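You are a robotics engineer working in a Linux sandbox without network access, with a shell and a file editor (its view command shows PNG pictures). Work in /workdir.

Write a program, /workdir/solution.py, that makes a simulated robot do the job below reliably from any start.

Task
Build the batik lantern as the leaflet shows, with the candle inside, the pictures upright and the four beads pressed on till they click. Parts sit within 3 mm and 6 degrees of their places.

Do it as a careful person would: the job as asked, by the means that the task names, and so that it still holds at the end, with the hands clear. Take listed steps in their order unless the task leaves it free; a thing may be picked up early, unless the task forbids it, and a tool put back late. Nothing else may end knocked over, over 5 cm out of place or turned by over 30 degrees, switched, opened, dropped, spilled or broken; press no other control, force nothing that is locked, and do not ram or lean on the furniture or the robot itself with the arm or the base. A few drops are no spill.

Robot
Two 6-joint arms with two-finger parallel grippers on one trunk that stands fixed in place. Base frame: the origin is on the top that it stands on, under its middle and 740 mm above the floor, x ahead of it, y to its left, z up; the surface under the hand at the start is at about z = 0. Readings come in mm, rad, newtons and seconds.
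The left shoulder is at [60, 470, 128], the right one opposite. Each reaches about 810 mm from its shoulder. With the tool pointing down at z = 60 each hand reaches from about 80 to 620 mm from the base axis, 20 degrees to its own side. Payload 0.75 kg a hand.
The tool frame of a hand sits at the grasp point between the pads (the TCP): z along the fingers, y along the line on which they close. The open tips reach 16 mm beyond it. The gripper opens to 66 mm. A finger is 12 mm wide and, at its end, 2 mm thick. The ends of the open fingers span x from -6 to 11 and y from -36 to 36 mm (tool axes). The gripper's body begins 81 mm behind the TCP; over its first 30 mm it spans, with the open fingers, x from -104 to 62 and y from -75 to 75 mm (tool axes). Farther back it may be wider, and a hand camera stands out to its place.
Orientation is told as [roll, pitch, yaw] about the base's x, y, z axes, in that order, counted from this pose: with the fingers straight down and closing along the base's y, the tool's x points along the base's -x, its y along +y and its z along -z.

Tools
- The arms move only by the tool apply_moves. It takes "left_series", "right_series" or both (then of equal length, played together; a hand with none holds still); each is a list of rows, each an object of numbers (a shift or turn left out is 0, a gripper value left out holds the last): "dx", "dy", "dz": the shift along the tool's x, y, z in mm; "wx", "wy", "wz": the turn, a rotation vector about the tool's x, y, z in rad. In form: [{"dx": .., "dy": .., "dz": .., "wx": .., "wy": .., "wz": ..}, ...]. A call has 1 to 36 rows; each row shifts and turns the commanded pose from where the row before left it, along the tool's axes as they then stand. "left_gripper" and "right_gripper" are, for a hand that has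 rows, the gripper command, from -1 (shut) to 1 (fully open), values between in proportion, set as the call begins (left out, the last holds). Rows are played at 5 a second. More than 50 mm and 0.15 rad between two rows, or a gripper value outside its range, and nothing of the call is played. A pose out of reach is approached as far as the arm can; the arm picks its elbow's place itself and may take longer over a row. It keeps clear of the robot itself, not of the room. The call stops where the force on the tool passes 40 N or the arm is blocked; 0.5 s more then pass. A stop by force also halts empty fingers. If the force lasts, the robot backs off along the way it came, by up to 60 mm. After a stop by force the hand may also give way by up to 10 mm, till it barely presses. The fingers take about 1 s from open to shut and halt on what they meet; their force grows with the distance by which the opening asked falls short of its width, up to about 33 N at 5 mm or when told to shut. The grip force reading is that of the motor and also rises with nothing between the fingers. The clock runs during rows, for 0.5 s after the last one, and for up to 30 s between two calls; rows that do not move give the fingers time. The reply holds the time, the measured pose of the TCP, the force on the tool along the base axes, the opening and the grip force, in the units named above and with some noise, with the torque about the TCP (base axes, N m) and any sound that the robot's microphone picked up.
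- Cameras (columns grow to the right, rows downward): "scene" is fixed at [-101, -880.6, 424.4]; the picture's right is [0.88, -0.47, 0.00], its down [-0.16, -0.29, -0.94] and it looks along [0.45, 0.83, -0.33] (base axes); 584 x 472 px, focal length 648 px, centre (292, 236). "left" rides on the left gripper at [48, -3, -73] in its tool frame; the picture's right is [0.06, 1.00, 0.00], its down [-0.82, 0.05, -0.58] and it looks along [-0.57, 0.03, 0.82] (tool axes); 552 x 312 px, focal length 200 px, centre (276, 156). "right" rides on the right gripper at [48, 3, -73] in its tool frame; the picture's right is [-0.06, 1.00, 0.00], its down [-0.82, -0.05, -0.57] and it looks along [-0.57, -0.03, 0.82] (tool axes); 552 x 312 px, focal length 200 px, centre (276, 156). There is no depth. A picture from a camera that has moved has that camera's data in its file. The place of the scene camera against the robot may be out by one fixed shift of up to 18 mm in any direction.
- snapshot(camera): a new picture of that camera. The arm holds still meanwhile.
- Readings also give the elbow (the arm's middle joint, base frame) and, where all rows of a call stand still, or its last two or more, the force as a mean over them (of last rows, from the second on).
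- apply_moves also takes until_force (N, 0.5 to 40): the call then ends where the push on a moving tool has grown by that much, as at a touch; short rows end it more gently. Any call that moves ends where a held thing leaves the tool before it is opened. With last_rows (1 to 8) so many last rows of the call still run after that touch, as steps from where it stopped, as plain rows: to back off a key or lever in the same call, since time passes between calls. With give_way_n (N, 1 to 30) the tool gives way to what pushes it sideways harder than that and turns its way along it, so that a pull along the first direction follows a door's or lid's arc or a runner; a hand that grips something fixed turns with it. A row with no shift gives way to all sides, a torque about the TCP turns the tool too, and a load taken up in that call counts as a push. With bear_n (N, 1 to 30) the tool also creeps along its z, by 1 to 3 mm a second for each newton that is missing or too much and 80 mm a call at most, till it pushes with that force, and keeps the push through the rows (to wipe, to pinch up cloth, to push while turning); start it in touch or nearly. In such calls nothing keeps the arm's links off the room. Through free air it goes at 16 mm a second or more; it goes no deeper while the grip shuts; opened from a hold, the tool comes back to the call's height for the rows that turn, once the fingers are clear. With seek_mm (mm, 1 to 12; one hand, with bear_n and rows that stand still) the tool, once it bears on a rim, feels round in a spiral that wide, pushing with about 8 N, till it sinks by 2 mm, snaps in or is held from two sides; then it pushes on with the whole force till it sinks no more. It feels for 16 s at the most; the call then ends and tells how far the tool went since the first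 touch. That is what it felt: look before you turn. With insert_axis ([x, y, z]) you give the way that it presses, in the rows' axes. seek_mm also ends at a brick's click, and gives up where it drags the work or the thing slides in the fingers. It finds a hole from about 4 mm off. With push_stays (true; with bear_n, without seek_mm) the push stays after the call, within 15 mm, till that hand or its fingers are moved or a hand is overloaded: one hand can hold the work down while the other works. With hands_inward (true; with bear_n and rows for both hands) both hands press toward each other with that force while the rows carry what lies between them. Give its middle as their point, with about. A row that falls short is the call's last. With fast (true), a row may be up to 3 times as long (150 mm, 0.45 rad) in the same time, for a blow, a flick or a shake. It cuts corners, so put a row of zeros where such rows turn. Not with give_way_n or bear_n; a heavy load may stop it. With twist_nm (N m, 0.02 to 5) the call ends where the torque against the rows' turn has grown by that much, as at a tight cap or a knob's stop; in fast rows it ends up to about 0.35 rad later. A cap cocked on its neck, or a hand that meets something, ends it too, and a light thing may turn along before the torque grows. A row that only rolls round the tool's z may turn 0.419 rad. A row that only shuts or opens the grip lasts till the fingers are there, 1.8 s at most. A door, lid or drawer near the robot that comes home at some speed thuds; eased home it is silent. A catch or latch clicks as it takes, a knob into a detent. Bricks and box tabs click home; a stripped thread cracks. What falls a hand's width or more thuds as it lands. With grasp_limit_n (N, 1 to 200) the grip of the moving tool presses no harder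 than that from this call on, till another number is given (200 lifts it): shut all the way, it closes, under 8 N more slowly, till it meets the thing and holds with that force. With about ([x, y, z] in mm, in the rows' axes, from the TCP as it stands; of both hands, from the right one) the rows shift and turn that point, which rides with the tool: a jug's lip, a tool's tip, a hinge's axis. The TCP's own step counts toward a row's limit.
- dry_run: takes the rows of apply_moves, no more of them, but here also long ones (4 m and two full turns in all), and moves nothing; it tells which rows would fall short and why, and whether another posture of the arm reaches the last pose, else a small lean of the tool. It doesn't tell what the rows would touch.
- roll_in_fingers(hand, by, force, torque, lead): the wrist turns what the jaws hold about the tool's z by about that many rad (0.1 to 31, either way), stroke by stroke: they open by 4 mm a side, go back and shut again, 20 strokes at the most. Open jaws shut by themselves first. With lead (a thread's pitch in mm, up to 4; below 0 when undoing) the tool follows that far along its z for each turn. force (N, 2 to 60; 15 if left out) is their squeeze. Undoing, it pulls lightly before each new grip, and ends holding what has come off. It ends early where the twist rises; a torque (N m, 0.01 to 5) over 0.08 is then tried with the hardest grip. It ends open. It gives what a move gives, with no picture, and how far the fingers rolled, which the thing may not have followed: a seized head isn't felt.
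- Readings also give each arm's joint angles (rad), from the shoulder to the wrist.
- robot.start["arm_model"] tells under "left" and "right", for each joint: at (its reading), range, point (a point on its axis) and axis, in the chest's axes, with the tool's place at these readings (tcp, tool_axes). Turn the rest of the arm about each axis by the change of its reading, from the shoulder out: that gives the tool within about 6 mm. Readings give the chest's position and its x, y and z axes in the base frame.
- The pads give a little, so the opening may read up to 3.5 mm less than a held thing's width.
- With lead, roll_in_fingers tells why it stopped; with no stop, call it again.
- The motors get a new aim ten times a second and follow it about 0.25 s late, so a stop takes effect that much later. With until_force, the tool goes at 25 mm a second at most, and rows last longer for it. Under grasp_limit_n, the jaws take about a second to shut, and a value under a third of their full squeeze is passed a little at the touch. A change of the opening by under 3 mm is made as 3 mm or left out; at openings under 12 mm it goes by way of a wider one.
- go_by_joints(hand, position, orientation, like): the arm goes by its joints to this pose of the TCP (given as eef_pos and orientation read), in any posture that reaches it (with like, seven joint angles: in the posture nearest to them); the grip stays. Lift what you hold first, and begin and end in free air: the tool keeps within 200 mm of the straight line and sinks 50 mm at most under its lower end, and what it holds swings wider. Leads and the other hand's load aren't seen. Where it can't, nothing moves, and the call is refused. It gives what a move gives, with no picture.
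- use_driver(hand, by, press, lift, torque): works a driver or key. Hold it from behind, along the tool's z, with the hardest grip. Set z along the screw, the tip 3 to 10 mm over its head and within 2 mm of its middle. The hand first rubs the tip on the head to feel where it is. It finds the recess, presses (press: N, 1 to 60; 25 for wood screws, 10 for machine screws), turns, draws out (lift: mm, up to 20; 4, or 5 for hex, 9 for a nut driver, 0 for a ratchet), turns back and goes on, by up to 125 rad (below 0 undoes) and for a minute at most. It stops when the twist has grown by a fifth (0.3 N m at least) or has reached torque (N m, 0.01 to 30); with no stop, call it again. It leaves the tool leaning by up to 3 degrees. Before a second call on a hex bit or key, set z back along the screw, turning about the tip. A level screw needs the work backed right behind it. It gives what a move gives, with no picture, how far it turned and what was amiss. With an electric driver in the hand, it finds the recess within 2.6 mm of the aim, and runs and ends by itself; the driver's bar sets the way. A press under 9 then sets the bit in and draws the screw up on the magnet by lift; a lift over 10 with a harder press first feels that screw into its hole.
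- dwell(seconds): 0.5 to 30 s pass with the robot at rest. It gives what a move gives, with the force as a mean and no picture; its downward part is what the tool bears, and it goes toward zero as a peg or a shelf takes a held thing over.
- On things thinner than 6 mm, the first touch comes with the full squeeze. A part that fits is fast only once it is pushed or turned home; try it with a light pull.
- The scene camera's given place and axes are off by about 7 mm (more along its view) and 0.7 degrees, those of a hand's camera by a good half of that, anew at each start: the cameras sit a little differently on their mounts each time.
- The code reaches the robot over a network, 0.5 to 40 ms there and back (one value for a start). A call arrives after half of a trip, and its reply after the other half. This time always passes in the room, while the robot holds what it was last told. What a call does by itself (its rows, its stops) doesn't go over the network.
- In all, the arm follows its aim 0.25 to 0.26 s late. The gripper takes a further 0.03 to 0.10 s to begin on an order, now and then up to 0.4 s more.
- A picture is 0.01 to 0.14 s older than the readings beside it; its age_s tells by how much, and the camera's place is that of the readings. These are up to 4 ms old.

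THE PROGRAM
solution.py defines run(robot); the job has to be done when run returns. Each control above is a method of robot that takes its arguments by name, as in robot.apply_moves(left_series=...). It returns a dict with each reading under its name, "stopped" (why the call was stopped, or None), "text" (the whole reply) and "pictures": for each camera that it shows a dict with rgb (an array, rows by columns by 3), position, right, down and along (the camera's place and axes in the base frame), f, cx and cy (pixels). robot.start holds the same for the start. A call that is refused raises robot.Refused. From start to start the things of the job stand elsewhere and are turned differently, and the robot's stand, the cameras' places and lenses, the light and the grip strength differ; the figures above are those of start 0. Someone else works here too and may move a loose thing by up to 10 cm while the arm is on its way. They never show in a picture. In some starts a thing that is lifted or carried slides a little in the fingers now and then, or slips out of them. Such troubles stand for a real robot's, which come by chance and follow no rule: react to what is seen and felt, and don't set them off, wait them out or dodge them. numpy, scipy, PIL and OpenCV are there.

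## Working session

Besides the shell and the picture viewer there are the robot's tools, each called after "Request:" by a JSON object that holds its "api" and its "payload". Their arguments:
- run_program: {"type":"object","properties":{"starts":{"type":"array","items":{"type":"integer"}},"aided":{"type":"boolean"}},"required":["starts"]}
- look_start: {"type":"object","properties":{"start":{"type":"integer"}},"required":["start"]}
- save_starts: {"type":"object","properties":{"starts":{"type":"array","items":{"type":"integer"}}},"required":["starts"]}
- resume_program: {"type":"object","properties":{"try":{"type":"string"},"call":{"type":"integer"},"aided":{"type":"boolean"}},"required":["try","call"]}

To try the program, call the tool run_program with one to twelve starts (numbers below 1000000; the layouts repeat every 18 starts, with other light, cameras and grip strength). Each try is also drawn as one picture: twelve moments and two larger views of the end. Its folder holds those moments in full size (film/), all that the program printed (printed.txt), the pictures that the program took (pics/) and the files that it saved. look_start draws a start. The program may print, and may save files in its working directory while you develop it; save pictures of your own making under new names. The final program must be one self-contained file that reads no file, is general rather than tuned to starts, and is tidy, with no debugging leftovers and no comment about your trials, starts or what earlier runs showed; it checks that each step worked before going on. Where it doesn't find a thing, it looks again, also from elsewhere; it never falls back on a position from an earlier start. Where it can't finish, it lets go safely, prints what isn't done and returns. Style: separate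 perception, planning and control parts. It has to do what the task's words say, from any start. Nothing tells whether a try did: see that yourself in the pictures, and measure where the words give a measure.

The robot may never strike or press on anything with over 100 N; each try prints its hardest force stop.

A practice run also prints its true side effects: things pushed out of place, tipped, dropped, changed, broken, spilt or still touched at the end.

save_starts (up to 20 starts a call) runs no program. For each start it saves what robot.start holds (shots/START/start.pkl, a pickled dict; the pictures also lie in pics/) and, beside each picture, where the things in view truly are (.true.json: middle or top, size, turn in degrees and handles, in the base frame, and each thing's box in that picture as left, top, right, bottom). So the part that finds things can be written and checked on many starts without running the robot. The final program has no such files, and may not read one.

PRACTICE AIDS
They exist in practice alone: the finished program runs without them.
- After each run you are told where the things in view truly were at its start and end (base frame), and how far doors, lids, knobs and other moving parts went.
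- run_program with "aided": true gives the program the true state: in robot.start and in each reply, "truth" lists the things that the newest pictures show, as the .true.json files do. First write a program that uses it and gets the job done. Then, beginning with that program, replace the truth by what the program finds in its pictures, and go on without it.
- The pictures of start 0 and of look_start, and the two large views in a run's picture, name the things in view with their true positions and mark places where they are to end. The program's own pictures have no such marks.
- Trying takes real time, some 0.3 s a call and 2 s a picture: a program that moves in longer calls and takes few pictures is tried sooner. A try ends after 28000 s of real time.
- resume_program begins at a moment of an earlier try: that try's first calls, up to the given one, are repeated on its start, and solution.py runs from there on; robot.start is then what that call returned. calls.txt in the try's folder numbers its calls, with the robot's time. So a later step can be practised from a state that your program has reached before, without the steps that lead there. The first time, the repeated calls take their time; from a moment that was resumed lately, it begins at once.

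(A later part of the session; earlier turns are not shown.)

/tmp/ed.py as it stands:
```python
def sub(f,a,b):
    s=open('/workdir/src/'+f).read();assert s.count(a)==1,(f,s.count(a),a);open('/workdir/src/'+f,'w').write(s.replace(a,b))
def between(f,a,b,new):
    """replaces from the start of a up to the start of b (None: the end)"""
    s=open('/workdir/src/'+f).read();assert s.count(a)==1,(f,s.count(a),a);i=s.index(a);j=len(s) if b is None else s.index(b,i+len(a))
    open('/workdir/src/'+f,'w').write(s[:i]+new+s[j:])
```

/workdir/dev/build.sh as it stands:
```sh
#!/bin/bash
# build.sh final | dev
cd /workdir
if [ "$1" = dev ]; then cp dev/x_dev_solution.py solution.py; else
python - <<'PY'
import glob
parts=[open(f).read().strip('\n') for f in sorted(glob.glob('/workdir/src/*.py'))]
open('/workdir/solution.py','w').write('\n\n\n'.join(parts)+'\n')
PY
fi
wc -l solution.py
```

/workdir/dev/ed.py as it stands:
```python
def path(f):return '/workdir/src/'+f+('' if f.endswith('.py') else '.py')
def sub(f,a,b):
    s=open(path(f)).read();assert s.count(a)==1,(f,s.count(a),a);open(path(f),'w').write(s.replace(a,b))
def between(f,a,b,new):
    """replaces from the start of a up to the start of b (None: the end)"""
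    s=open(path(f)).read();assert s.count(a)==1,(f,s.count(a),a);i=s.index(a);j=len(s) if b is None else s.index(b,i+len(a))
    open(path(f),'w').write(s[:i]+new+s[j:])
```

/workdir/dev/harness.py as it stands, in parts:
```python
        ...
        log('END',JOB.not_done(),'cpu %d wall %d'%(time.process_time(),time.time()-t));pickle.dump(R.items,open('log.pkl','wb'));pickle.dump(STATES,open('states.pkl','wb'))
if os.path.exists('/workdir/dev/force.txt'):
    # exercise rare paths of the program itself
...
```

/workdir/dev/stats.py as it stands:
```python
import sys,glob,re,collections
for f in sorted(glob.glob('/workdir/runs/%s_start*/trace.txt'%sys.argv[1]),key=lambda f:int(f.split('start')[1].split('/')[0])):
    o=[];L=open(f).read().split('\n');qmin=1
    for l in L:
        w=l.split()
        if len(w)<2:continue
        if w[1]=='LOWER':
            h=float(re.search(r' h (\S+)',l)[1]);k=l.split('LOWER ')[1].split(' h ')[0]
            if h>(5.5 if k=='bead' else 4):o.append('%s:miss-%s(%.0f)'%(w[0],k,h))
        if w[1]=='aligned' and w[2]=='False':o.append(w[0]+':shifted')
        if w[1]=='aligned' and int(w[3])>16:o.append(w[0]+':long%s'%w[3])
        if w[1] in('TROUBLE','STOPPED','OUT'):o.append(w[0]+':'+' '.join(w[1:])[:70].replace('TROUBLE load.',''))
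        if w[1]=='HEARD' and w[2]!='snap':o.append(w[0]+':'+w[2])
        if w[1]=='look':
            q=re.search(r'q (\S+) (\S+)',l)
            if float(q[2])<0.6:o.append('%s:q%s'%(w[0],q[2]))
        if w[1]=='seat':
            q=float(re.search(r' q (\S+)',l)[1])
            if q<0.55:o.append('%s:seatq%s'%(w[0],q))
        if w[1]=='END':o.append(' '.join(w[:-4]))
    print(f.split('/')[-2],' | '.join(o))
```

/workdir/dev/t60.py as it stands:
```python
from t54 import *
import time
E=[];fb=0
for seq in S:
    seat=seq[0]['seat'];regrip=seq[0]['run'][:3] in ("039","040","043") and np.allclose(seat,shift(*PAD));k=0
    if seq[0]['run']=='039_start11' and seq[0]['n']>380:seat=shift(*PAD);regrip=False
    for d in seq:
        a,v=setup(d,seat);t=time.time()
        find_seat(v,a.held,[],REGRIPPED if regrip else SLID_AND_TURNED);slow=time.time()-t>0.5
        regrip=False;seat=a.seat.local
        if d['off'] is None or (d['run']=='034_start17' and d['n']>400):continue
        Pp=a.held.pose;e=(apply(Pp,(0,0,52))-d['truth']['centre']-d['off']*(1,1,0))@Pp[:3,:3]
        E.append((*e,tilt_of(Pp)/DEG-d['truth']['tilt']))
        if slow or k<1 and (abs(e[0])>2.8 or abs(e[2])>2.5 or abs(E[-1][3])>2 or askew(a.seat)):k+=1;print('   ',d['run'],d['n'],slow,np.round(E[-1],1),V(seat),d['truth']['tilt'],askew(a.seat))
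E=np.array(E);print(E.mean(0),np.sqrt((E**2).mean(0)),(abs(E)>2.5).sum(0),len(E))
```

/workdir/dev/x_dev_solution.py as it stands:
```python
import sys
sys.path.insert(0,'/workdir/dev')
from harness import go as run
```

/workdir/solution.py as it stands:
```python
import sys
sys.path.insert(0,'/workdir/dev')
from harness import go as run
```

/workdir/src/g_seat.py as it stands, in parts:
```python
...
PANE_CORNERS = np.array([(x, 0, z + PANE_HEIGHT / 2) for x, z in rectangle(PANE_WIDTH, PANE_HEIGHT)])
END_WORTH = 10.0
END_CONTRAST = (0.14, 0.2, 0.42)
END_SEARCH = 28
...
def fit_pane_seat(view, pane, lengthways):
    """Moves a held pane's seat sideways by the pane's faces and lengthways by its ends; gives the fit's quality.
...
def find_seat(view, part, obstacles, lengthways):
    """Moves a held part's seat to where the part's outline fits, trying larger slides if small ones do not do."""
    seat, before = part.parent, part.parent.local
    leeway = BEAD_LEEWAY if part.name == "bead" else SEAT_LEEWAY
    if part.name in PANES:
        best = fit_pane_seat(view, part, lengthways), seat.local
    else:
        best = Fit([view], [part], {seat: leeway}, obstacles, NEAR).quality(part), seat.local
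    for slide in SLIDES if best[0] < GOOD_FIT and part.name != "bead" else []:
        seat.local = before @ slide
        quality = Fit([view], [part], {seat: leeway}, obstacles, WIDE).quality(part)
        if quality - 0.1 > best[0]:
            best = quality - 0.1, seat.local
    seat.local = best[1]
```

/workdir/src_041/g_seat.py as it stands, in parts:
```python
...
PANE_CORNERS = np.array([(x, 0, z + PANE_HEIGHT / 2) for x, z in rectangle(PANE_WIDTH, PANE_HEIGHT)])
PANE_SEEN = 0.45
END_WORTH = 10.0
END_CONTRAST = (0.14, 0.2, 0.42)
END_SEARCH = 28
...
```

```bash
cd /workdir/dev && cat > /tmp/e.py <<'EOF'
import sys;sys.path.insert(0,'/workdir/dev')
from ed import *
between('g_seat','    leeway = BEAD_LEEWAY if','        seat.local = before @ slide','''    leeway = BEAD_LEEWAY if part.name == "bead" else SEAT_LEEWAY
    if part.name in PANES:
        quality, enough = fit_pane_seat(view, part, lengthways), PANE_SEEN
    else:
        quality, enough = Fit([view], [part], {seat: leeway}, obstacles, NEAR).quality(part), GOOD_FIT
    best = quality, seat.local
    for slide in SLIDES if quality < enough and part.name != "bead" else []:
''')
sub('g_seat','END_WORTH = 10.0\n','PANE_SEEN = 0.45\nEND_WORTH = 10.0\n')
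EOF
python /tmp/e.py; export OMP_NUM_THREADS=1 OPENBLAS_NUM_THREADS=1; python t60.py | cut -c1-130 | tail -12; ./build.sh dev
```

```text
    035_start20 253 False [ 0.9 -0.1 -0.7  2.3] [3.9, -0.2, 12.5, 0.3, -2.1, -0.1] 0 False
    035_start26 390 False [-3.5  0.   2.7 -2.8] [4.1, 0.2, 14.9, -0.8, 0.2, 0.4] 4 False
    039_start11 386 False [-0.8 -0.8  1.4  2.2] [3.4, -0.0, 10.2, 0.0, -2.0, 0.1] 0 False
    039_start11 430 False [-2.8  0.4  3.3  2.8] [3.1, 0.0, 10.5, 0.1, -3.9, -0.0] 1 False
    039_start11 452 False [-11.1   1.1  10.1   5.7] [2.3, 0.1, 3.2, 0.2, -7.3, -0.2] 1 True
    039_start11 537 False [-2.8 -0.4  2.4  0.9] [3.4, 0.0, 10.3, 0.1, -1.9, 0.1] 1 False
    039_start11 559 False [-3.7 -0.   2.7  2.1] [3.2, 0.0, 10.5, 0.1, -3.2, 0.0] 1 False
    040_start39 263 False [-3.7  2.6 -0.2  0.4] [4.8, -0.3, 12.6, 0.2, -0.0, 0.0] 1 False
    041_start35 282 False [-2.8  0.7  0.7  0.5] [4.2, 0.0, 10.0, 0.2, 0.8, 0.2] 1 False
    041_start39 419 False [ 0.8 -0.3  2.9 -0.7] [4.4, -0.1, 9.7, 0.3, 0.6, -0.1] 1 False
[-0.54  0.09  0.51  0.24] [1.53 0.75 1.16 1.16] [26  6 14 16] 740
3 solution.py
```

Request:
{"api": "run_program", "payload": {"starts": [102,112,113,114,115,116,117,118,119,120,121,122], "aided": true}}

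```text
start 102: the program ran to its end; ended at 1047 s after 681 calls; force stops 0; side effects: none; picture: runs/044_start102/film.png
truly, at the start (base frame, mm): lantern base middle [183.0, -56.0, 9.0], turned 123.0 degrees; battery candle middle [366.0, 257.0, 25.0], turned 115.0 degrees; grooved post middle [273.0, 257.0, 72.0], turned -85.0 degrees; grooved post middle [277.0, 202.0, 72.0], turned 5.0 degrees; grooved post middle [281.0, 147.0, 72.0], turned -85.0 degrees; grooved post middle [286.0, 92.0, 72.0], turned -175.0 degrees; flower pane middle [334.0, -301.0, 58.0], turned -105.0 degrees; flower pane middle [361.0, -411.0, 58.0], turned -105.0 degrees; fish pane middle [309.0, -398.0, 58.0], turned -105.0 degrees; fish pane middle [387.0, -314.0, 58.0], turned -105.0 degrees; lantern roof middle [83.0, -241.0, 22.0], turned 102.0 degrees; corner bead middle [205.0, 229.0, 9.0], turned -47.0 degrees; corner bead middle [267.0, 379.0, 9.0], turned -116.0 degrees; corner bead middle [305.0, 6.0, 9.0], turned -82.0 degrees; corner bead middle [400.0, -79.0, 9.0], turned -44.0 degrees; leaflet middle [559.0, -132.0, 133.0], turned -84.0 degrees
truly, at the end (base frame, mm): lantern base middle [187.0, -61.0, 9.0], turned 122.0 degrees; grooved post middle [201.0, -3.0, 72.0], turned -148.0 degrees; grooved post middle [174.0, -119.0, 72.0], turned 32.0 degrees; grooved post middle [130.0, -48.0, 72.0], turned -58.0 degrees; flower pane middle [152.0, -83.0, 70.0], turned -58.0 degrees; fish pane middle [165.0, -26.0, 70.0], turned -149.0 degrees; lantern roof middle [188.0, -61.0, 145.0], turned 121.0 degrees; corner bead middle [201.0, -3.0, 138.0], turned -135.0 degrees; corner bead middle [130.0, -48.0, 138.0], turned -108.0 degrees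; corner bead middle [245.0, -75.0, 138.0], turned -139.0 degrees; corner bead middle [174.0, -119.0, 138.0], turned -62.0 degrees; pane rack middle [347.0, -356.0, 12.0], turned -105.0 degrees; post rack middle [277.0, 176.0, 8.0], turned -85.0 degrees
The lantern is built.

start 112: the program ran to its end; ended at 915 s after 564 calls; force stops 0; side effects: none; picture: runs/044_start112/film.png
truly, at the start (base frame, mm): lantern base middle [63.0, 141.0, 9.0], turned 72.0 degrees; battery candle middle [439.0, -34.0, 25.0], turned 31.0 degrees; grooved post middle [302.0, 185.0, 72.0], turned -75.0 degrees; grooved post middle [317.0, 132.0, 72.0], turned 15.0 degrees; grooved post middle [332.0, 79.0, 72.0], turned -75.0 degrees; grooved post middle [346.0, 26.0, 72.0], turned -165.0 degrees; flower pane middle [314.0, -345.0, 58.0], turned -88.0 degrees; flower pane middle [371.0, -444.0, 58.0], turned -88.0 degrees; fish pane middle [317.0, -445.0, 58.0], turned -88.0 degrees; fish pane middle [368.0, -344.0, 58.0], turned -88.0 degrees; lantern roof middle [310.0, -150.0, 22.0], turned -141.0 degrees; corner bead middle [446.0, 288.0, 9.0], turned 47.0 degrees; corner bead middle [321.0, 397.0, 9.0], turned -121.0 degrees; corner bead middle [454.0, 152.0, 9.0], turned 68.0 degrees; corner bead middle [377.0, -37.0, 9.0], turned 39.0 degrees; post rack middle [324.0, 105.0, 8.0], turned -75.0 degrees
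truly, at the end (base frame, mm): lantern base middle [175.0, -36.0, 9.0], turned 30.0 degrees; grooved post middle [190.0, 21.0, 72.0], turned -150.0 degrees; grooved post middle [160.0, -93.0, 72.0], turned 30.0 degrees; grooved post middle [118.0, -21.0, 72.0], turned -60.0 degrees; flower pane middle [139.0, -57.0, 70.0], turned -60.0 degrees; fish pane middle [154.0, 1.0, 70.0], turned -150.0 degrees; lantern roof middle [175.0, -36.0, 145.0], turned -60.0 degrees; corner bead middle [232.0, -52.0, 138.0], turned 37.0 degrees; corner bead middle [118.0, -21.0, 138.0], turned -143.0 degrees; corner bead middle [191.0, 21.0, 138.0], turned 161.0 degrees; corner bead middle [160.0, -94.0, 138.0], turned 14.0 degrees; pane rack middle [342.0, -395.0, 12.0], turned -88.0 degrees; post rack middle [324.0, 106.0, 8.0], turned -75.0 degrees
The lantern is built.

start 113: the program ran to its end; ended at 944 s after 590 calls; force stops 0; side effects: none; picture: runs/044_start113/film.png
truly, at the start (base frame, mm): lantern base middle [376.0, 100.0, 9.0], turned -135.0 degrees; battery candle middle [397.0, -64.0, 25.0], turned 174.0 degrees; grooved post middle [330.0, 432.0, 72.0], turned -105.0 degrees; grooved post middle [317.0, 379.0, 72.0], turned -15.0 degrees; grooved post middle [303.0, 326.0, 72.0], turned -105.0 degrees; grooved post middle [289.0, 272.0, 72.0], turned 165.0 degrees; flower pane middle [266.0, -86.0, 58.0], turned -117.0 degrees; flower pane middle [268.0, -200.0, 58.0], turned -117.0 degrees; fish pane middle [220.0, -175.0, 58.0], turned -117.0 degrees; fish pane middle [314.0, -111.0, 58.0], turned -117.0 degrees; lantern roof middle [128.0, 128.0, 22.0], turned 160.0 degrees; corner bead middle [245.0, 513.0, 9.0],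 turned 9.0 degrees; corner bead middle [205.0, 318.0, 9.0], turned -14.0 degrees; corner bead middle [407.0, 473.0, 9.0], turned 117.0 degrees; corner bead middle [212.0, 369.0, 9.0], turned 85.0 degrees; pane rack middle [267.0, -143.0, 12.0], turned -117.0 degrees
truly, at the end (base frame, mm): lantern base middle [172.0, -53.0, 9.0], turned 61.0 degrees; grooved post middle [115.0, -69.0, 72.0], turned -30.0 degrees; grooved post middle [229.0, -37.0, 72.0], turned 151.0 degrees; grooved post middle [156.0, 4.0, 72.0], turned -119.0 degrees; flower pane middle [193.0, -16.0, 70.0], turned -29.0 degrees; fish pane middle [135.0, -33.0, 70.0], turned -119.0 degrees; lantern roof middle [172.0, -53.0, 145.0], turned 150.0 degrees; corner bead middle [229.0, -37.0, 138.0], turned 172.0 degrees; corner bead middle [156.0, 4.0, 138.0], turned -40.0 degrees; corner bead middle [115.0, -69.0, 138.0], turned 86.0 degrees; corner bead middle [188.0, -110.0, 138.0], turned -70.0 degrees; post rack middle [308.0, 353.0, 8.0], turned -104.0 degrees; pane rack middle [267.0, -144.0, 12.0], turned -117.0 degrees
The lantern is built.

start 114: the program ran to its end; ended at 1001 s after 620 calls; force stops 0; side effects: none; picture: runs/044_start114/film.png
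truly, at the start (base frame, mm): lantern base middle [137.0, -111.0, 9.0], turned 60.0 degrees; battery candle middle [360.0, -160.0, 25.0], turned -93.0 degrees; grooved post middle [348.0, 259.0, 72.0], turned -103.0 degrees; grooved post middle [335.0, 206.0, 72.0], turned -13.0 degrees; grooved post middle [323.0, 152.0, 72.0], turned -103.0 degrees; grooved post middle [311.0, 98.0, 72.0], turned 167.0 degrees; flower pane middle [392.0, -298.0, 58.0], turned -106.0 degrees; flower pane middle [417.0, -409.0, 58.0], turned -106.0 degrees; fish pane middle [365.0, -394.0, 58.0], turned -106.0 degrees; fish pane middle [444.0, -312.0, 58.0], turned -106.0 degrees; lantern roof middle [230.0, -292.0, 22.0], turned -173.0 degrees; corner bead middle [214.0, 64.0, 9.0], turned -38.0 degrees; corner bead middle [288.0, -83.0, 9.0], turned -143.0 degrees; corner bead middle [61.0, 262.0, 9.0], turned 35.0 degrees; corner bead middle [345.0, -111.0, 9.0], turned 71.0 degrees; pane rack middle [405.0, -353.0, 12.0], turned -106.0 degrees
truly, at the end (base frame, mm): lantern base middle [172.0, -48.0, 9.0], turned 45.0 degrees; grooved post middle [172.0, 11.0, 72.0], turned -135.0 degrees; grooved post middle [113.0, -48.0, 72.0], turned -45.0 degrees; grooved post middle [172.0, -107.0, 72.0], turned 45.0 degrees; flower pane middle [142.0, -77.0, 70.0], turned -45.0 degrees; lantern roof middle [172.0, -48.0, 145.0], turned -135.0 degrees; corner bead middle [172.0, 11.0, 138.0], turned -178.0 degrees; corner bead middle [172.0, -107.0, 138.0], turned 116.0 degrees; corner bead middle [113.0, -48.0, 138.0], turned -11.0 degrees; corner bead middle [231.0, -48.0, 138.0], turned 41.0 degrees; pane rack middle [404.0, -353.0, 12.0], turned -106.0 degrees; post rack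 middle [329.0, 179.0, 8.0], turned -103.0 degrees
The lantern is built.

start 115: the program ran to its end; ended at 1074 s after 677 calls; force stops 0; side effects: none; picture: runs/044_start115/film.png
truly, at the start (base frame, mm): lantern base middle [390.0, -173.0, 9.0], turned 32.0 degrees; battery candle middle [106.0, 279.0, 25.0], turned 4.0 degrees; grooved post middle [349.0, 200.0, 72.0], turned -92.0 degrees; grooved post middle [348.0, 145.0, 72.0], turned -2.0 degrees; grooved post middle [346.0, 90.0, 72.0], turned -92.0 degrees; grooved post middle [344.0, 35.0, 72.0], turned 178.0 degrees; flower pane middle [469.0, -334.0, 58.0], turned -116.0 degrees; flower pane middle [473.0, -448.0, 58.0], turned -116.0 degrees; fish pane middle [424.0, -424.0, 58.0], turned -116.0 degrees; fish pane middle [517.0, -358.0, 58.0], turned -116.0 degrees; lantern roof middle [140.0, -264.0, 22.0], turned -57.0 degrees; corner bead middle [206.0, 22.0, 9.0], turned -80.0 degrees; corner bead middle [151.0, 17.0, 9.0], turned -19.0 degrees; corner bead middle [467.0, 132.0, 9.0], turned 96.0 degrees; corner bead middle [261.0, 157.0, 9.0], turned -60.0 degrees; post rack middle [347.0, 118.0, 8.0], turned -92.0 degrees
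truly, at the end (base frame, mm): lantern base middle [177.0, -36.0, 9.0], turned 28.0 degrees; grooved post middle [120.0, -20.0, 72.0], turned -62.0 degrees; grooved post middle [161.0, -93.0, 72.0], turned 29.0 degrees; grooved post middle [194.0, 20.0, 72.0], turned -151.0 degrees; flower pane middle [140.0, -57.0, 70.0], turned -61.0 degrees; fish pane middle [198.0, -73.0, 70.0], turned -152.0 degrees; lantern roof middle [177.0, -36.0, 145.0], turned -61.0 degrees; corner bead middle [120.0, -20.0, 138.0], turned 31.0 degrees; corner bead middle [194.0, 20.0, 138.0], turned 169.0 degrees; corner bead middle [161.0, -93.0, 138.0], turned 8.0 degrees; corner bead middle [234.0, -53.0, 138.0], turned -40.0 degrees; pane rack middle [467.0, -391.0, 12.0], turned -117.0 degrees; post rack middle [347.0, 118.0, 8.0], turned -92.0 degrees
The lantern is built.

start 116: the program ran to its end; ended at 981 s after 599 calls; force stops 0; side effects: none; picture: runs/044_start116/film.png
truly, at the start (base frame, mm): lantern base middle [291.0, -70.0, 9.0], turned 28.0 degrees; battery candle middle [464.0, 91.0, 25.0], turned 1.0 degrees; grooved post middle [334.0, 241.0, 72.0], turned -92.0 degrees; grooved post middle [332.0, 186.0, 72.0], turned -2.0 degrees; grooved post middle [330.0, 131.0, 72.0], turned -92.0 degrees; grooved post middle [328.0, 76.0, 72.0], turned 178.0 degrees; flower pane middle [388.0, -291.0, 58.0], turned -75.0 degrees; flower pane middle [466.0, -374.0, 58.0], turned -75.0 degrees; fish pane middle [414.0, -387.0, 58.0], turned -75.0 degrees; fish pane middle [441.0, -277.0, 58.0], turned -75.0 degrees; lantern roof middle [159.0, -310.0, 22.0], turned 47.0 degrees; corner bead middle [115.0, -36.0, 9.0], turned -93.0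 degrees; corner bead middle [69.0, 262.0, 9.0], turned 162.0 degrees; corner bead middle [353.0, 334.0, 9.0], turned -98.0 degrees; corner bead middle [71.0, 83.0, 9.0], turned 82.0 degrees; pane rack middle [427.0, -332.0, 12.0], turned -75.0 degrees
truly, at the end (base frame, mm): lantern base middle [175.0, -34.0, 9.0], turned 30.0 degrees; grooved post middle [233.0, -49.0, 72.0], turned 120.0 degrees; grooved post middle [118.0, -18.0, 72.0], turned -60.0 degrees; grooved post middle [191.0, 24.0, 72.0], turned -150.0 degrees; flower pane middle [212.0, -12.0, 70.0], turned 120.0 degrees; fish pane middle [155.0, 3.0, 70.0], turned 30.0 degrees; lantern roof middle [175.0, -34.0, 145.0], turned 30.0 degrees; corner bead middle [233.0, -49.0, 138.0], turned -18.0 degrees; corner bead middle [118.0, -18.0, 138.0], turned -149.0 degrees; corner bead middle [191.0, 24.0, 138.0], turned -156.0 degrees; corner bead middle [160.0, -92.0, 138.0], turned 154.0 degrees; pane rack middle [424.0, -333.0, 12.0], turned -75.0 degrees; post rack middle [330.0, 160.0, 8.0], turned -92.0 degrees
The lantern is built.

start 117: the program ran to its end; ended at 901 s after 538 calls; force stops 0; side effects: none; picture: runs/044_start117/film.png
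truly, at the start (base frame, mm): lantern base middle [215.0, -64.0, 9.0], turned 26.0 degrees; battery candle middle [78.0, 165.0, 25.0], turned -54.0 degrees; grooved post middle [264.0, 313.0, 72.0], turned -98.0 degrees; grooved post middle [257.0, 258.0, 72.0], turned -8.0 degrees; grooved post middle [249.0, 204.0, 72.0], turned -98.0 degrees; grooved post middle [241.0, 149.0, 72.0], turned 172.0 degrees; flower pane middle [370.0, -243.0, 58.0], turned -80.0 degrees; flower pane middle [440.0, -333.0, 58.0], turned -80.0 degrees; fish pane middle [387.0, -342.0, 58.0], turned -80.0 degrees; fish pane middle [423.0, -234.0, 58.0], turned -80.0 degrees; lantern roof middle [116.0, -251.0, 22.0], turned 6.0 degrees; corner bead middle [50.0, 256.0, 9.0], turned 70.0 degrees; corner bead middle [334.0, 226.0, 9.0], turned -44.0 degrees; corner bead middle [374.0, 347.0, 9.0], turned -79.0 degrees; corner bead middle [407.0, -50.0, 9.0], turned -49.0 degrees; pane rack middle [405.0, -288.0, 12.0], turned -80.0 degrees
truly, at the end (base frame, mm): lantern base middle [217.0, -64.0, 9.0], turned 27.0 degrees; grooved post middle [160.0, -45.0, 72.0], turned -63.0 degrees; grooved post middle [273.0, -83.0, 72.0], turned 117.0 degrees; grooved post middle [198.0, -121.0, 72.0], turned 27.0 degrees; flower pane middle [236.0, -102.0, 70.0], turned -154.0 degrees; fish pane middle [179.0, -83.0, 70.0], turned -63.0 degrees; lantern roof middle [217.0, -64.0, 145.0], turned 27.0 degrees; corner bead middle [235.0, -8.0, 138.0], turned 81.0 degrees; corner bead middle [160.0, -45.0, 138.0], turned -19.0 degrees; corner bead middle [273.0, -83.0, 138.0], turned -166.0 degrees; corner bead middle [198.0, -121.0, 138.0], turned -73.0 degrees; pane rack middle [405.0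, -288.0, 12.0], turned -81.0 degrees; post rack middle [252.0, 231.0, 8.0], turned -98.0 degrees
The lantern is built.

start 118: the program ran to its end; ended at 932 s after 577 calls; force stops 0; side effects: none; picture: runs/044_start118/film.png
truly, at the start (base frame, mm): lantern base middle [332.0, 6.0, 9.0], turned -7.0 degrees; battery candle middle [24.0, 253.0, 25.0], turned -164.0 degrees; grooved post middle [261.0, 296.0, 72.0], turned -87.0 degrees; grooved post middle [264.0, 241.0, 72.0], turned 3.0 degrees; grooved post middle [266.0, 186.0, 72.0], turned -87.0 degrees; grooved post middle [269.0, 131.0, 72.0], turned -177.0 degrees; flower pane middle [372.0, -318.0, 58.0], turned -95.0 degrees; flower pane middle [417.0, -423.0, 58.0], turned -95.0 degrees; fish pane middle [363.0, -418.0, 58.0], turned -95.0 degrees; fish pane middle [426.0, -323.0, 58.0], turned -95.0 degrees; lantern roof middle [213.0, -283.0, 22.0], turned -98.0 degrees; corner bead middle [93.0, 157.0, 9.0], turned -170.0 degrees; corner bead middle [362.0, 285.0, 9.0], turned -166.0 degrees; corner bead middle [218.0, -174.0, 9.0], turned -80.0 degrees; corner bead middle [196.0, 301.0, 9.0], turned 137.0 degrees; post rack middle [265.0, 214.0, 8.0], turned -87.0 degrees
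truly, at the end (base frame, mm): lantern base middle [177.0, -39.0, 9.0], turned 31.0 degrees; grooved post middle [119.0, -24.0, 72.0], turned -59.0 degrees; grooved post middle [162.0, -97.0, 72.0], turned 31.0 degrees; grooved post middle [191.0, 18.0, 72.0], turned -149.0 degrees; grooved post middle [234.0, -54.0, 72.0], turned 121.0 degrees; flower pane middle [140.0, -60.0, 70.0], turned -59.0 degrees; fish pane middle [155.0, -3.0, 70.0], turned -150.0 degrees; lantern roof middle [177.0, -39.0, 145.0], turned -59.0 degrees; corner bead middle [119.0, -24.0, 138.0], turned -144.0 degrees; corner bead middle [234.0, -54.0, 138.0], turned -172.0 degrees; corner bead middle [162.0, -96.0, 138.0], turned 69.0 degrees; corner bead middle [191.0, 18.0, 138.0], turned 61.0 degrees; pane rack middle [391.0, -371.0, 12.0], turned -96.0 degrees; post rack middle [264.0, 217.0, 8.0], turned -87.0 degrees
The lantern is built.

start 119: the program ran to its end; ended at 1152 s after 698 calls; force stops 0; side effects: none; picture: runs/044_start119/film.png
truly, at the start (base frame, mm): lantern base middle [169.0, -55.0, 9.0], turned 169.0 degrees; grooved post middle [164.0, 279.0, 72.0], turned -75.0 degrees; grooved post middle [178.0, 226.0, 72.0], turned 15.0 degrees; grooved post middle [192.0, 173.0, 72.0], turned -75.0 degrees; grooved post middle [206.0, 120.0, 72.0], turned -165.0 degrees; flower pane middle [201.0, -222.0, 58.0], turned -80.0 degrees; flower pane middle [272.0, -311.0, 58.0], turned -80.0 degrees; fish pane middle [219.0, -320.0, 58.0], turned -80.0 degrees; fish pane middle [254.0, -212.0, 58.0], turned -80.0 degrees; lantern roof middle [344.0, -22.0, 22.0], turned -126.0 degrees; corner bead middle [207.0, 60.0, 9.0], turned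 79.0 degrees; corner bead middle [67.0, 330.0, 9.0], turned 33.0 degrees; corner bead middle [297.0, 149.0, 9.0], turned -10.0 degrees; corner bead middle [312.0, 406.0, 9.0], turned 123.0 degrees; post rack middle [185.0, 199.0, 8.0], turned -75.0 degrees; pane rack middle [237.0, -266.0, 12.0], turned -80.0 degrees
truly, at the end (base frame, mm): lantern base middle [173.0, -33.0, 9.0], turned 120.0 degrees; grooved post middle [189.0, 24.0, 72.0], turned -150.0 degrees; grooved post middle [158.0, -91.0, 72.0], turned 30.0 degrees; grooved post middle [116.0, -18.0, 72.0], turned -60.0 degrees; grooved post middle [231.0, -49.0, 72.0], turned 120.0 degrees; flower pane middle [194.0, -70.0, 70.0], turned -150.0 degrees; fish pane middle [137.0, -54.0, 70.0], turned -60.0 degrees; lantern roof middle [173.0, -33.0, 145.0], turned -60.0 degrees; corner bead middle [189.0, 24.0, 138.0], turned 124.0 degrees; corner bead middle [116.0, -17.0, 138.0], turned 102.0 degrees; corner bead middle [231.0, -49.0, 138.0], turned 50.0 degrees; corner bead middle [158.0, -91.0, 138.0], turned 28.0 degrees; pane rack middle [236.0, -266.0, 12.0], turned -79.0 degrees; post rack middle [184.0, 200.0, 8.0], turned -75.0 degrees
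Trouble: the bead is not where it was.
The lantern is built.

start 120: the program ran to its end; ended at 1024 s after 609 calls; force stops 0; side effects: none; picture: runs/044_start120/film.png
truly, at the start (base frame, mm): lantern base middle [183.0, -56.0, 9.0], turned 123.0 degrees; battery candle middle [366.0, 257.0, 25.0], turned 115.0 degrees; grooved post middle [273.0, 257.0, 72.0], turned -85.0 degrees; grooved post middle [277.0, 202.0, 72.0], turned 5.0 degrees; grooved post middle [281.0, 147.0, 72.0], turned -85.0 degrees; grooved post middle [286.0, 92.0, 72.0], turned -175.0 degrees; flower pane middle [334.0, -301.0, 58.0], turned -105.0 degrees; flower pane middle [361.0, -411.0, 58.0], turned -105.0 degrees; fish pane middle [309.0, -398.0, 58.0], turned -105.0 degrees; fish pane middle [387.0, -314.0, 58.0], turned -105.0 degrees; lantern roof middle [83.0, -241.0, 22.0], turned 102.0 degrees; corner bead middle [205.0, 229.0, 9.0], turned -47.0 degrees; corner bead middle [267.0, 379.0, 9.0], turned -116.0 degrees; corner bead middle [305.0, 6.0, 9.0], turned -82.0 degrees; corner bead middle [400.0, -79.0, 9.0], turned -44.0 degrees; post rack middle [279.0, 175.0, 8.0], turned -85.0 degrees
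truly, at the end (base frame, mm): lantern base middle [184.0, -54.0, 9.0], turned 124.0 degrees; grooved post middle [196.0, 3.0, 72.0], turned -146.0 degrees; grooved post middle [172.0, -113.0, 72.0], turned 34.0 degrees; grooved post middle [125.0, -43.0, 72.0], turned -57.0 degrees; flower pane middle [149.0, -77.0, 70.0], turned -56.0 degrees; fish pane middle [161.0, -20.0, 70.0], turned -147.0 degrees; lantern roof middle [184.0, -54.0, 145.0], turned 124.0 degrees; corner bead middle [195.0, 3.0, 138.0], turned -133.0 degrees; corner bead middle [125.0, -43.0, 138.0], turned -127.0 degrees; corner bead middle [172.0, -113.0, 138.0], turned 17.0 degrees; corner bead middle [242.0, -67.0, 138.0], turned -105.0 degrees; pane rack middle [347.0, -356.0, 12.0], turned -105.0 degrees; post rack middle [279.0, 175.0, 8.0], turned -85.0 degrees
Trouble: the roof slipped out of the fingers.
The lantern is built.

start 121: the program ran to its end; ended at 972 s after 610 calls; force stops 0; side effects: none; picture: runs/044_start121/film.png
truly, at the start (base frame, mm): lantern base middle [385.0, -131.0, 9.0], turned 97.0 degrees; battery candle middle [242.0, -173.0, 25.0], turned 49.0 degrees; grooved post middle [253.0, 235.0, 72.0], turned -80.0 degrees; grooved post middle [263.0, 181.0, 72.0], turned 10.0 degrees; grooved post middle [272.0, 127.0, 72.0], turned -80.0 degrees; grooved post middle [282.0, 73.0, 72.0], turned -170.0 degrees; flower pane middle [309.0, -301.0, 58.0], turned -65.0 degrees; flower pane middle [400.0, -370.0, 58.0], turned -65.0 degrees; fish pane middle [351.0, -392.0, 58.0], turned -65.0 degrees; fish pane middle [358.0, -279.0, 58.0], turned -65.0 degrees; lantern roof middle [126.0, -289.0, 22.0], turned -7.0 degrees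; corner bead middle [353.0, 17.0, 9.0], turned 121.0 degrees; corner bead middle [119.0, 122.0, 9.0], turned 119.0 degrees; corner bead middle [241.0, 333.0, 9.0], turned 74.0 degrees; corner bead middle [406.0, 273.0, 9.0], turned 105.0 degrees; post rack middle [268.0, 154.0, 8.0], turned -80.0 degrees
truly, at the end (base frame, mm): lantern base middle [175.0, -35.0, 9.0], turned 121.0 degrees; grooved post middle [118.0, -20.0, 72.0], turned -59.0 degrees; grooved post middle [160.0, -93.0, 72.0], turned 31.0 degrees; grooved post middle [190.0, 22.0, 72.0], turned -149.0 degrees; grooved post middle [233.0, -50.0, 72.0], turned 120.0 degrees; flower pane middle [139.0, -56.0, 70.0], turned 121.0 degrees; fish pane middle [197.0, -71.0, 70.0], turned -149.0 degrees; lantern roof middle [175.0, -35.0, 145.0], turned 30.0 degrees; corner bead middle [160.0, -93.0, 138.0], turned 70.0 degrees; corner bead middle [233.0, -50.0, 138.0], turned -130.0 degrees; corner bead middle [190.0, 23.0, 138.0], turned 26.0 degrees; corner bead middle [118.0, -20.0, 138.0], turned 98.0 degrees; pane rack middle [355.0, -335.0, 12.0], turned -64.0 degrees; post rack middle [268.0, 155.0, 8.0], turned -80.0 degrees
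The lantern is built.

start 122: the program ran to its end; ended at 999 s after 591 calls; force stops 0; side effects: none; picture: runs/044_start122/film.png
truly, at the start (base frame, mm): lantern base middle [460.0, -78.0, 9.0], turned 3.0 degrees; battery candle middle [488.0, 53.0, 25.0], turned -83.0 degrees; grooved post middle [318.0, 232.0, 72.0], turned -97.0 degrees; grooved post middle [311.0, 177.0, 72.0], turned -7.0 degrees; grooved post middle [304.0, 123.0, 72.0], turned -97.0 degrees; grooved post middle [297.0, 68.0, 72.0], turned 173.0 degrees; flower pane middle [420.0, -285.0, 58.0], turned -114.0 degrees; flower pane middle [429.0, -399.0, 58.0], turned -114.0 degrees; fish pane middle [380.0, -377.0, 58.0], turned -114.0 degrees; fish pane middle [470.0, -307.0, 58.0], turned -114.0 degrees; lantern roof middle [240.0, -297.0, 22.0], turned -109.0 degrees; corner bead middle [394.0, 234.0, 9.0], turned -115.0 degrees; corner bead middle [80.0, 350.0, 9.0], turned 42.0 degrees; corner bead middle [376.0, 102.0, 9.0], turned 29.0 degrees; corner bead middle [83.0, 105.0, 9.0], turned 47.0 degrees; post rack middle [307.0, 150.0, 8.0], turned -97.0 degrees
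truly, at the end (base frame, mm): lantern base middle [170.0, -35.0, 9.0], turned 30.0 degrees; grooved post middle [186.0, 22.0, 72.0], turned -150.0 degrees; grooved post middle [155.0, -92.0, 72.0], turned 30.0 degrees; grooved post middle [113.0, -19.0, 72.0], turned -60.0 degrees; grooved post middle [228.0, -50.0, 72.0], turned 120.0 degrees; flower pane middle [134.0, -56.0, 70.0], turned -60.0 degrees; fish pane middle [150.0, 2.0, 70.0], turned -151.0 degrees; fish pane middle [191.0, -71.0, 70.0], turned -150.0 degrees; lantern roof middle [171.0, -35.0, 145.0], turned -60.0 degrees; corner bead middle [186.0, 22.0, 138.0], turned -161.0 degrees; corner bead middle [113.0, -19.0, 138.0], turned 54.0 degrees; corner bead middle [228.0, -50.0, 138.0], turned 13.0 degrees; corner bead middle [155.0, -91.0, 138.0], turned 103.0 degrees; pane rack middle [424.0, -342.0, 12.0], turned -114.0 degrees; post rack middle [307.0, 150.0, 8.0], turned -97.0 degrees
Trouble: the base is not where it was.
The lantern is built.
```

```bash
cd /workdir && cat dev/build.sh && ls && ls dev src && (export OMP_NUM_THREADS=1; python dev/stats.py 044 | tail -60)
```

```text
#!/bin/bash
# build.sh final | dev
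cd /workdir
if [ "$1" = dev ]; then cp dev/x_dev_solution.py solution.py; else
python - <<'PY'
import glob
parts=[open(f).read().strip('\n') for f in sorted(glob.glob('/workdir/src/*.py'))]
open('/workdir/solution.py','w').write('\n\n\n'.join(parts)+'\n')
PY
fi
wc -l solution.py
dev
pics
runs
shots
solution.py
src
src_029
src_034
src_039
src_041
start0
v
dev:
__pycache__
build.sh
calib.py
ck.py
d007.pkl
d10.pkl
e1.py
ed.py
harness.py
layouts.py
load.py
map1.py
map2.py
off.py
p1.py
p2.py
panes.pkl
parts.py
rec.py
rp.py
sheet.py
sim.py
solution_036.py
solution_042.py
stats.py
t1.py
t10.py
t11.py
t12.py
t13.py
t14.py
t15.py
t16.py
t17.py
t18.py
t19.py
t2.py
t20.py
t21.py
t22.py
t23.py
t24.py
t25.py
t26.py
t27.py
t28.py
t29.py
t3.py
t30.py
t31.py
t32.py
t33.py
t34.py
t35.py
t36.py
t37.py
t38.py
t39.py
t4.py
t40.py
t41.py
t42.py
t43.py
t44.py
t45.py
t46.py
t47.py
t48.py
t49.py
t5.py
t50.py
t51.py
t52.py
t53.py
t54.py
t55.py
t56.py
t57.py
t58.py
t59.py
t6.py
t60.py
t61.py
t62.py
t63.py
t64.py
t7.py
t8.py
t9.py
x_dev_solution.py
x_roof.py
xlib.py

src:
a_geometry.py
b_shapes.py
c_parts.py
d_fit.py
e_search.py
f_linkage.py
g_bench.py
g_seat.py
h_plan.py
h_steps.py
i_arm.py
j_job.py
k_run.py
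044_start102 139:miss-post(12) | 187:miss-post(11) | 293:miss-flower pane(103) | 351:shifted | 351:long17 | 496:seatq0.5 | 539:seatq0.46 | 621:seatq0.52 | 640:shifted | 640:long17 | 642:seatq0.48 | 681 END []
044_start112 402:seatq0.42 | 564 END []
044_start113 165:miss-post(12) | 464:seatq0.49 | 557:seatq0.49 | 590 END []
044_start114 207:shifted | 207:long19 | 228:long17 | 424:shifted | 461:seatq0.5 | 505:seatq0.52 | 578:seatq0.53 | 620 END []
044_start115 63:seatq0.54 | 81:seatq0.36 | 131:miss-candle(11) | 217:shifted | 237:shifted | 531:seatq0.51 | 573:seatq0.54 | 677 END []
044_start116 154:long19 | 393:shifted | 571:seatq0.45 | 599 END []
044_start117 378:seatq0.48 | 446:seatq0.44 | 466:shifted | 466:long18 | 468:seatq0.44 | 538 END []
044_start118 419:seatq0.44 | 453:seatq0.54 | 541:seatq0.54 | 577 END []
044_start119 219:shifted | 564:seatq0.52 | 606:TROUBLE the bead is not where it was. | 665:seatq0.44 | 698 END []
044_start120 368:STOPPED stopped in row 4 (right hand): the held thing left the tool; t | 368:TROUBLE the roof slipped out of the fingers. | 530:seatq0.53 | 609 END []
044_start121 377:shifted | 377:long18 | 440:seatq0.35 | 610 END []
044_start122 70:TROUBLE the base is not where it was. | 465:seatq0.53 | 511:seatq0.44 | 573:seatq0.41 | 591 END []
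```

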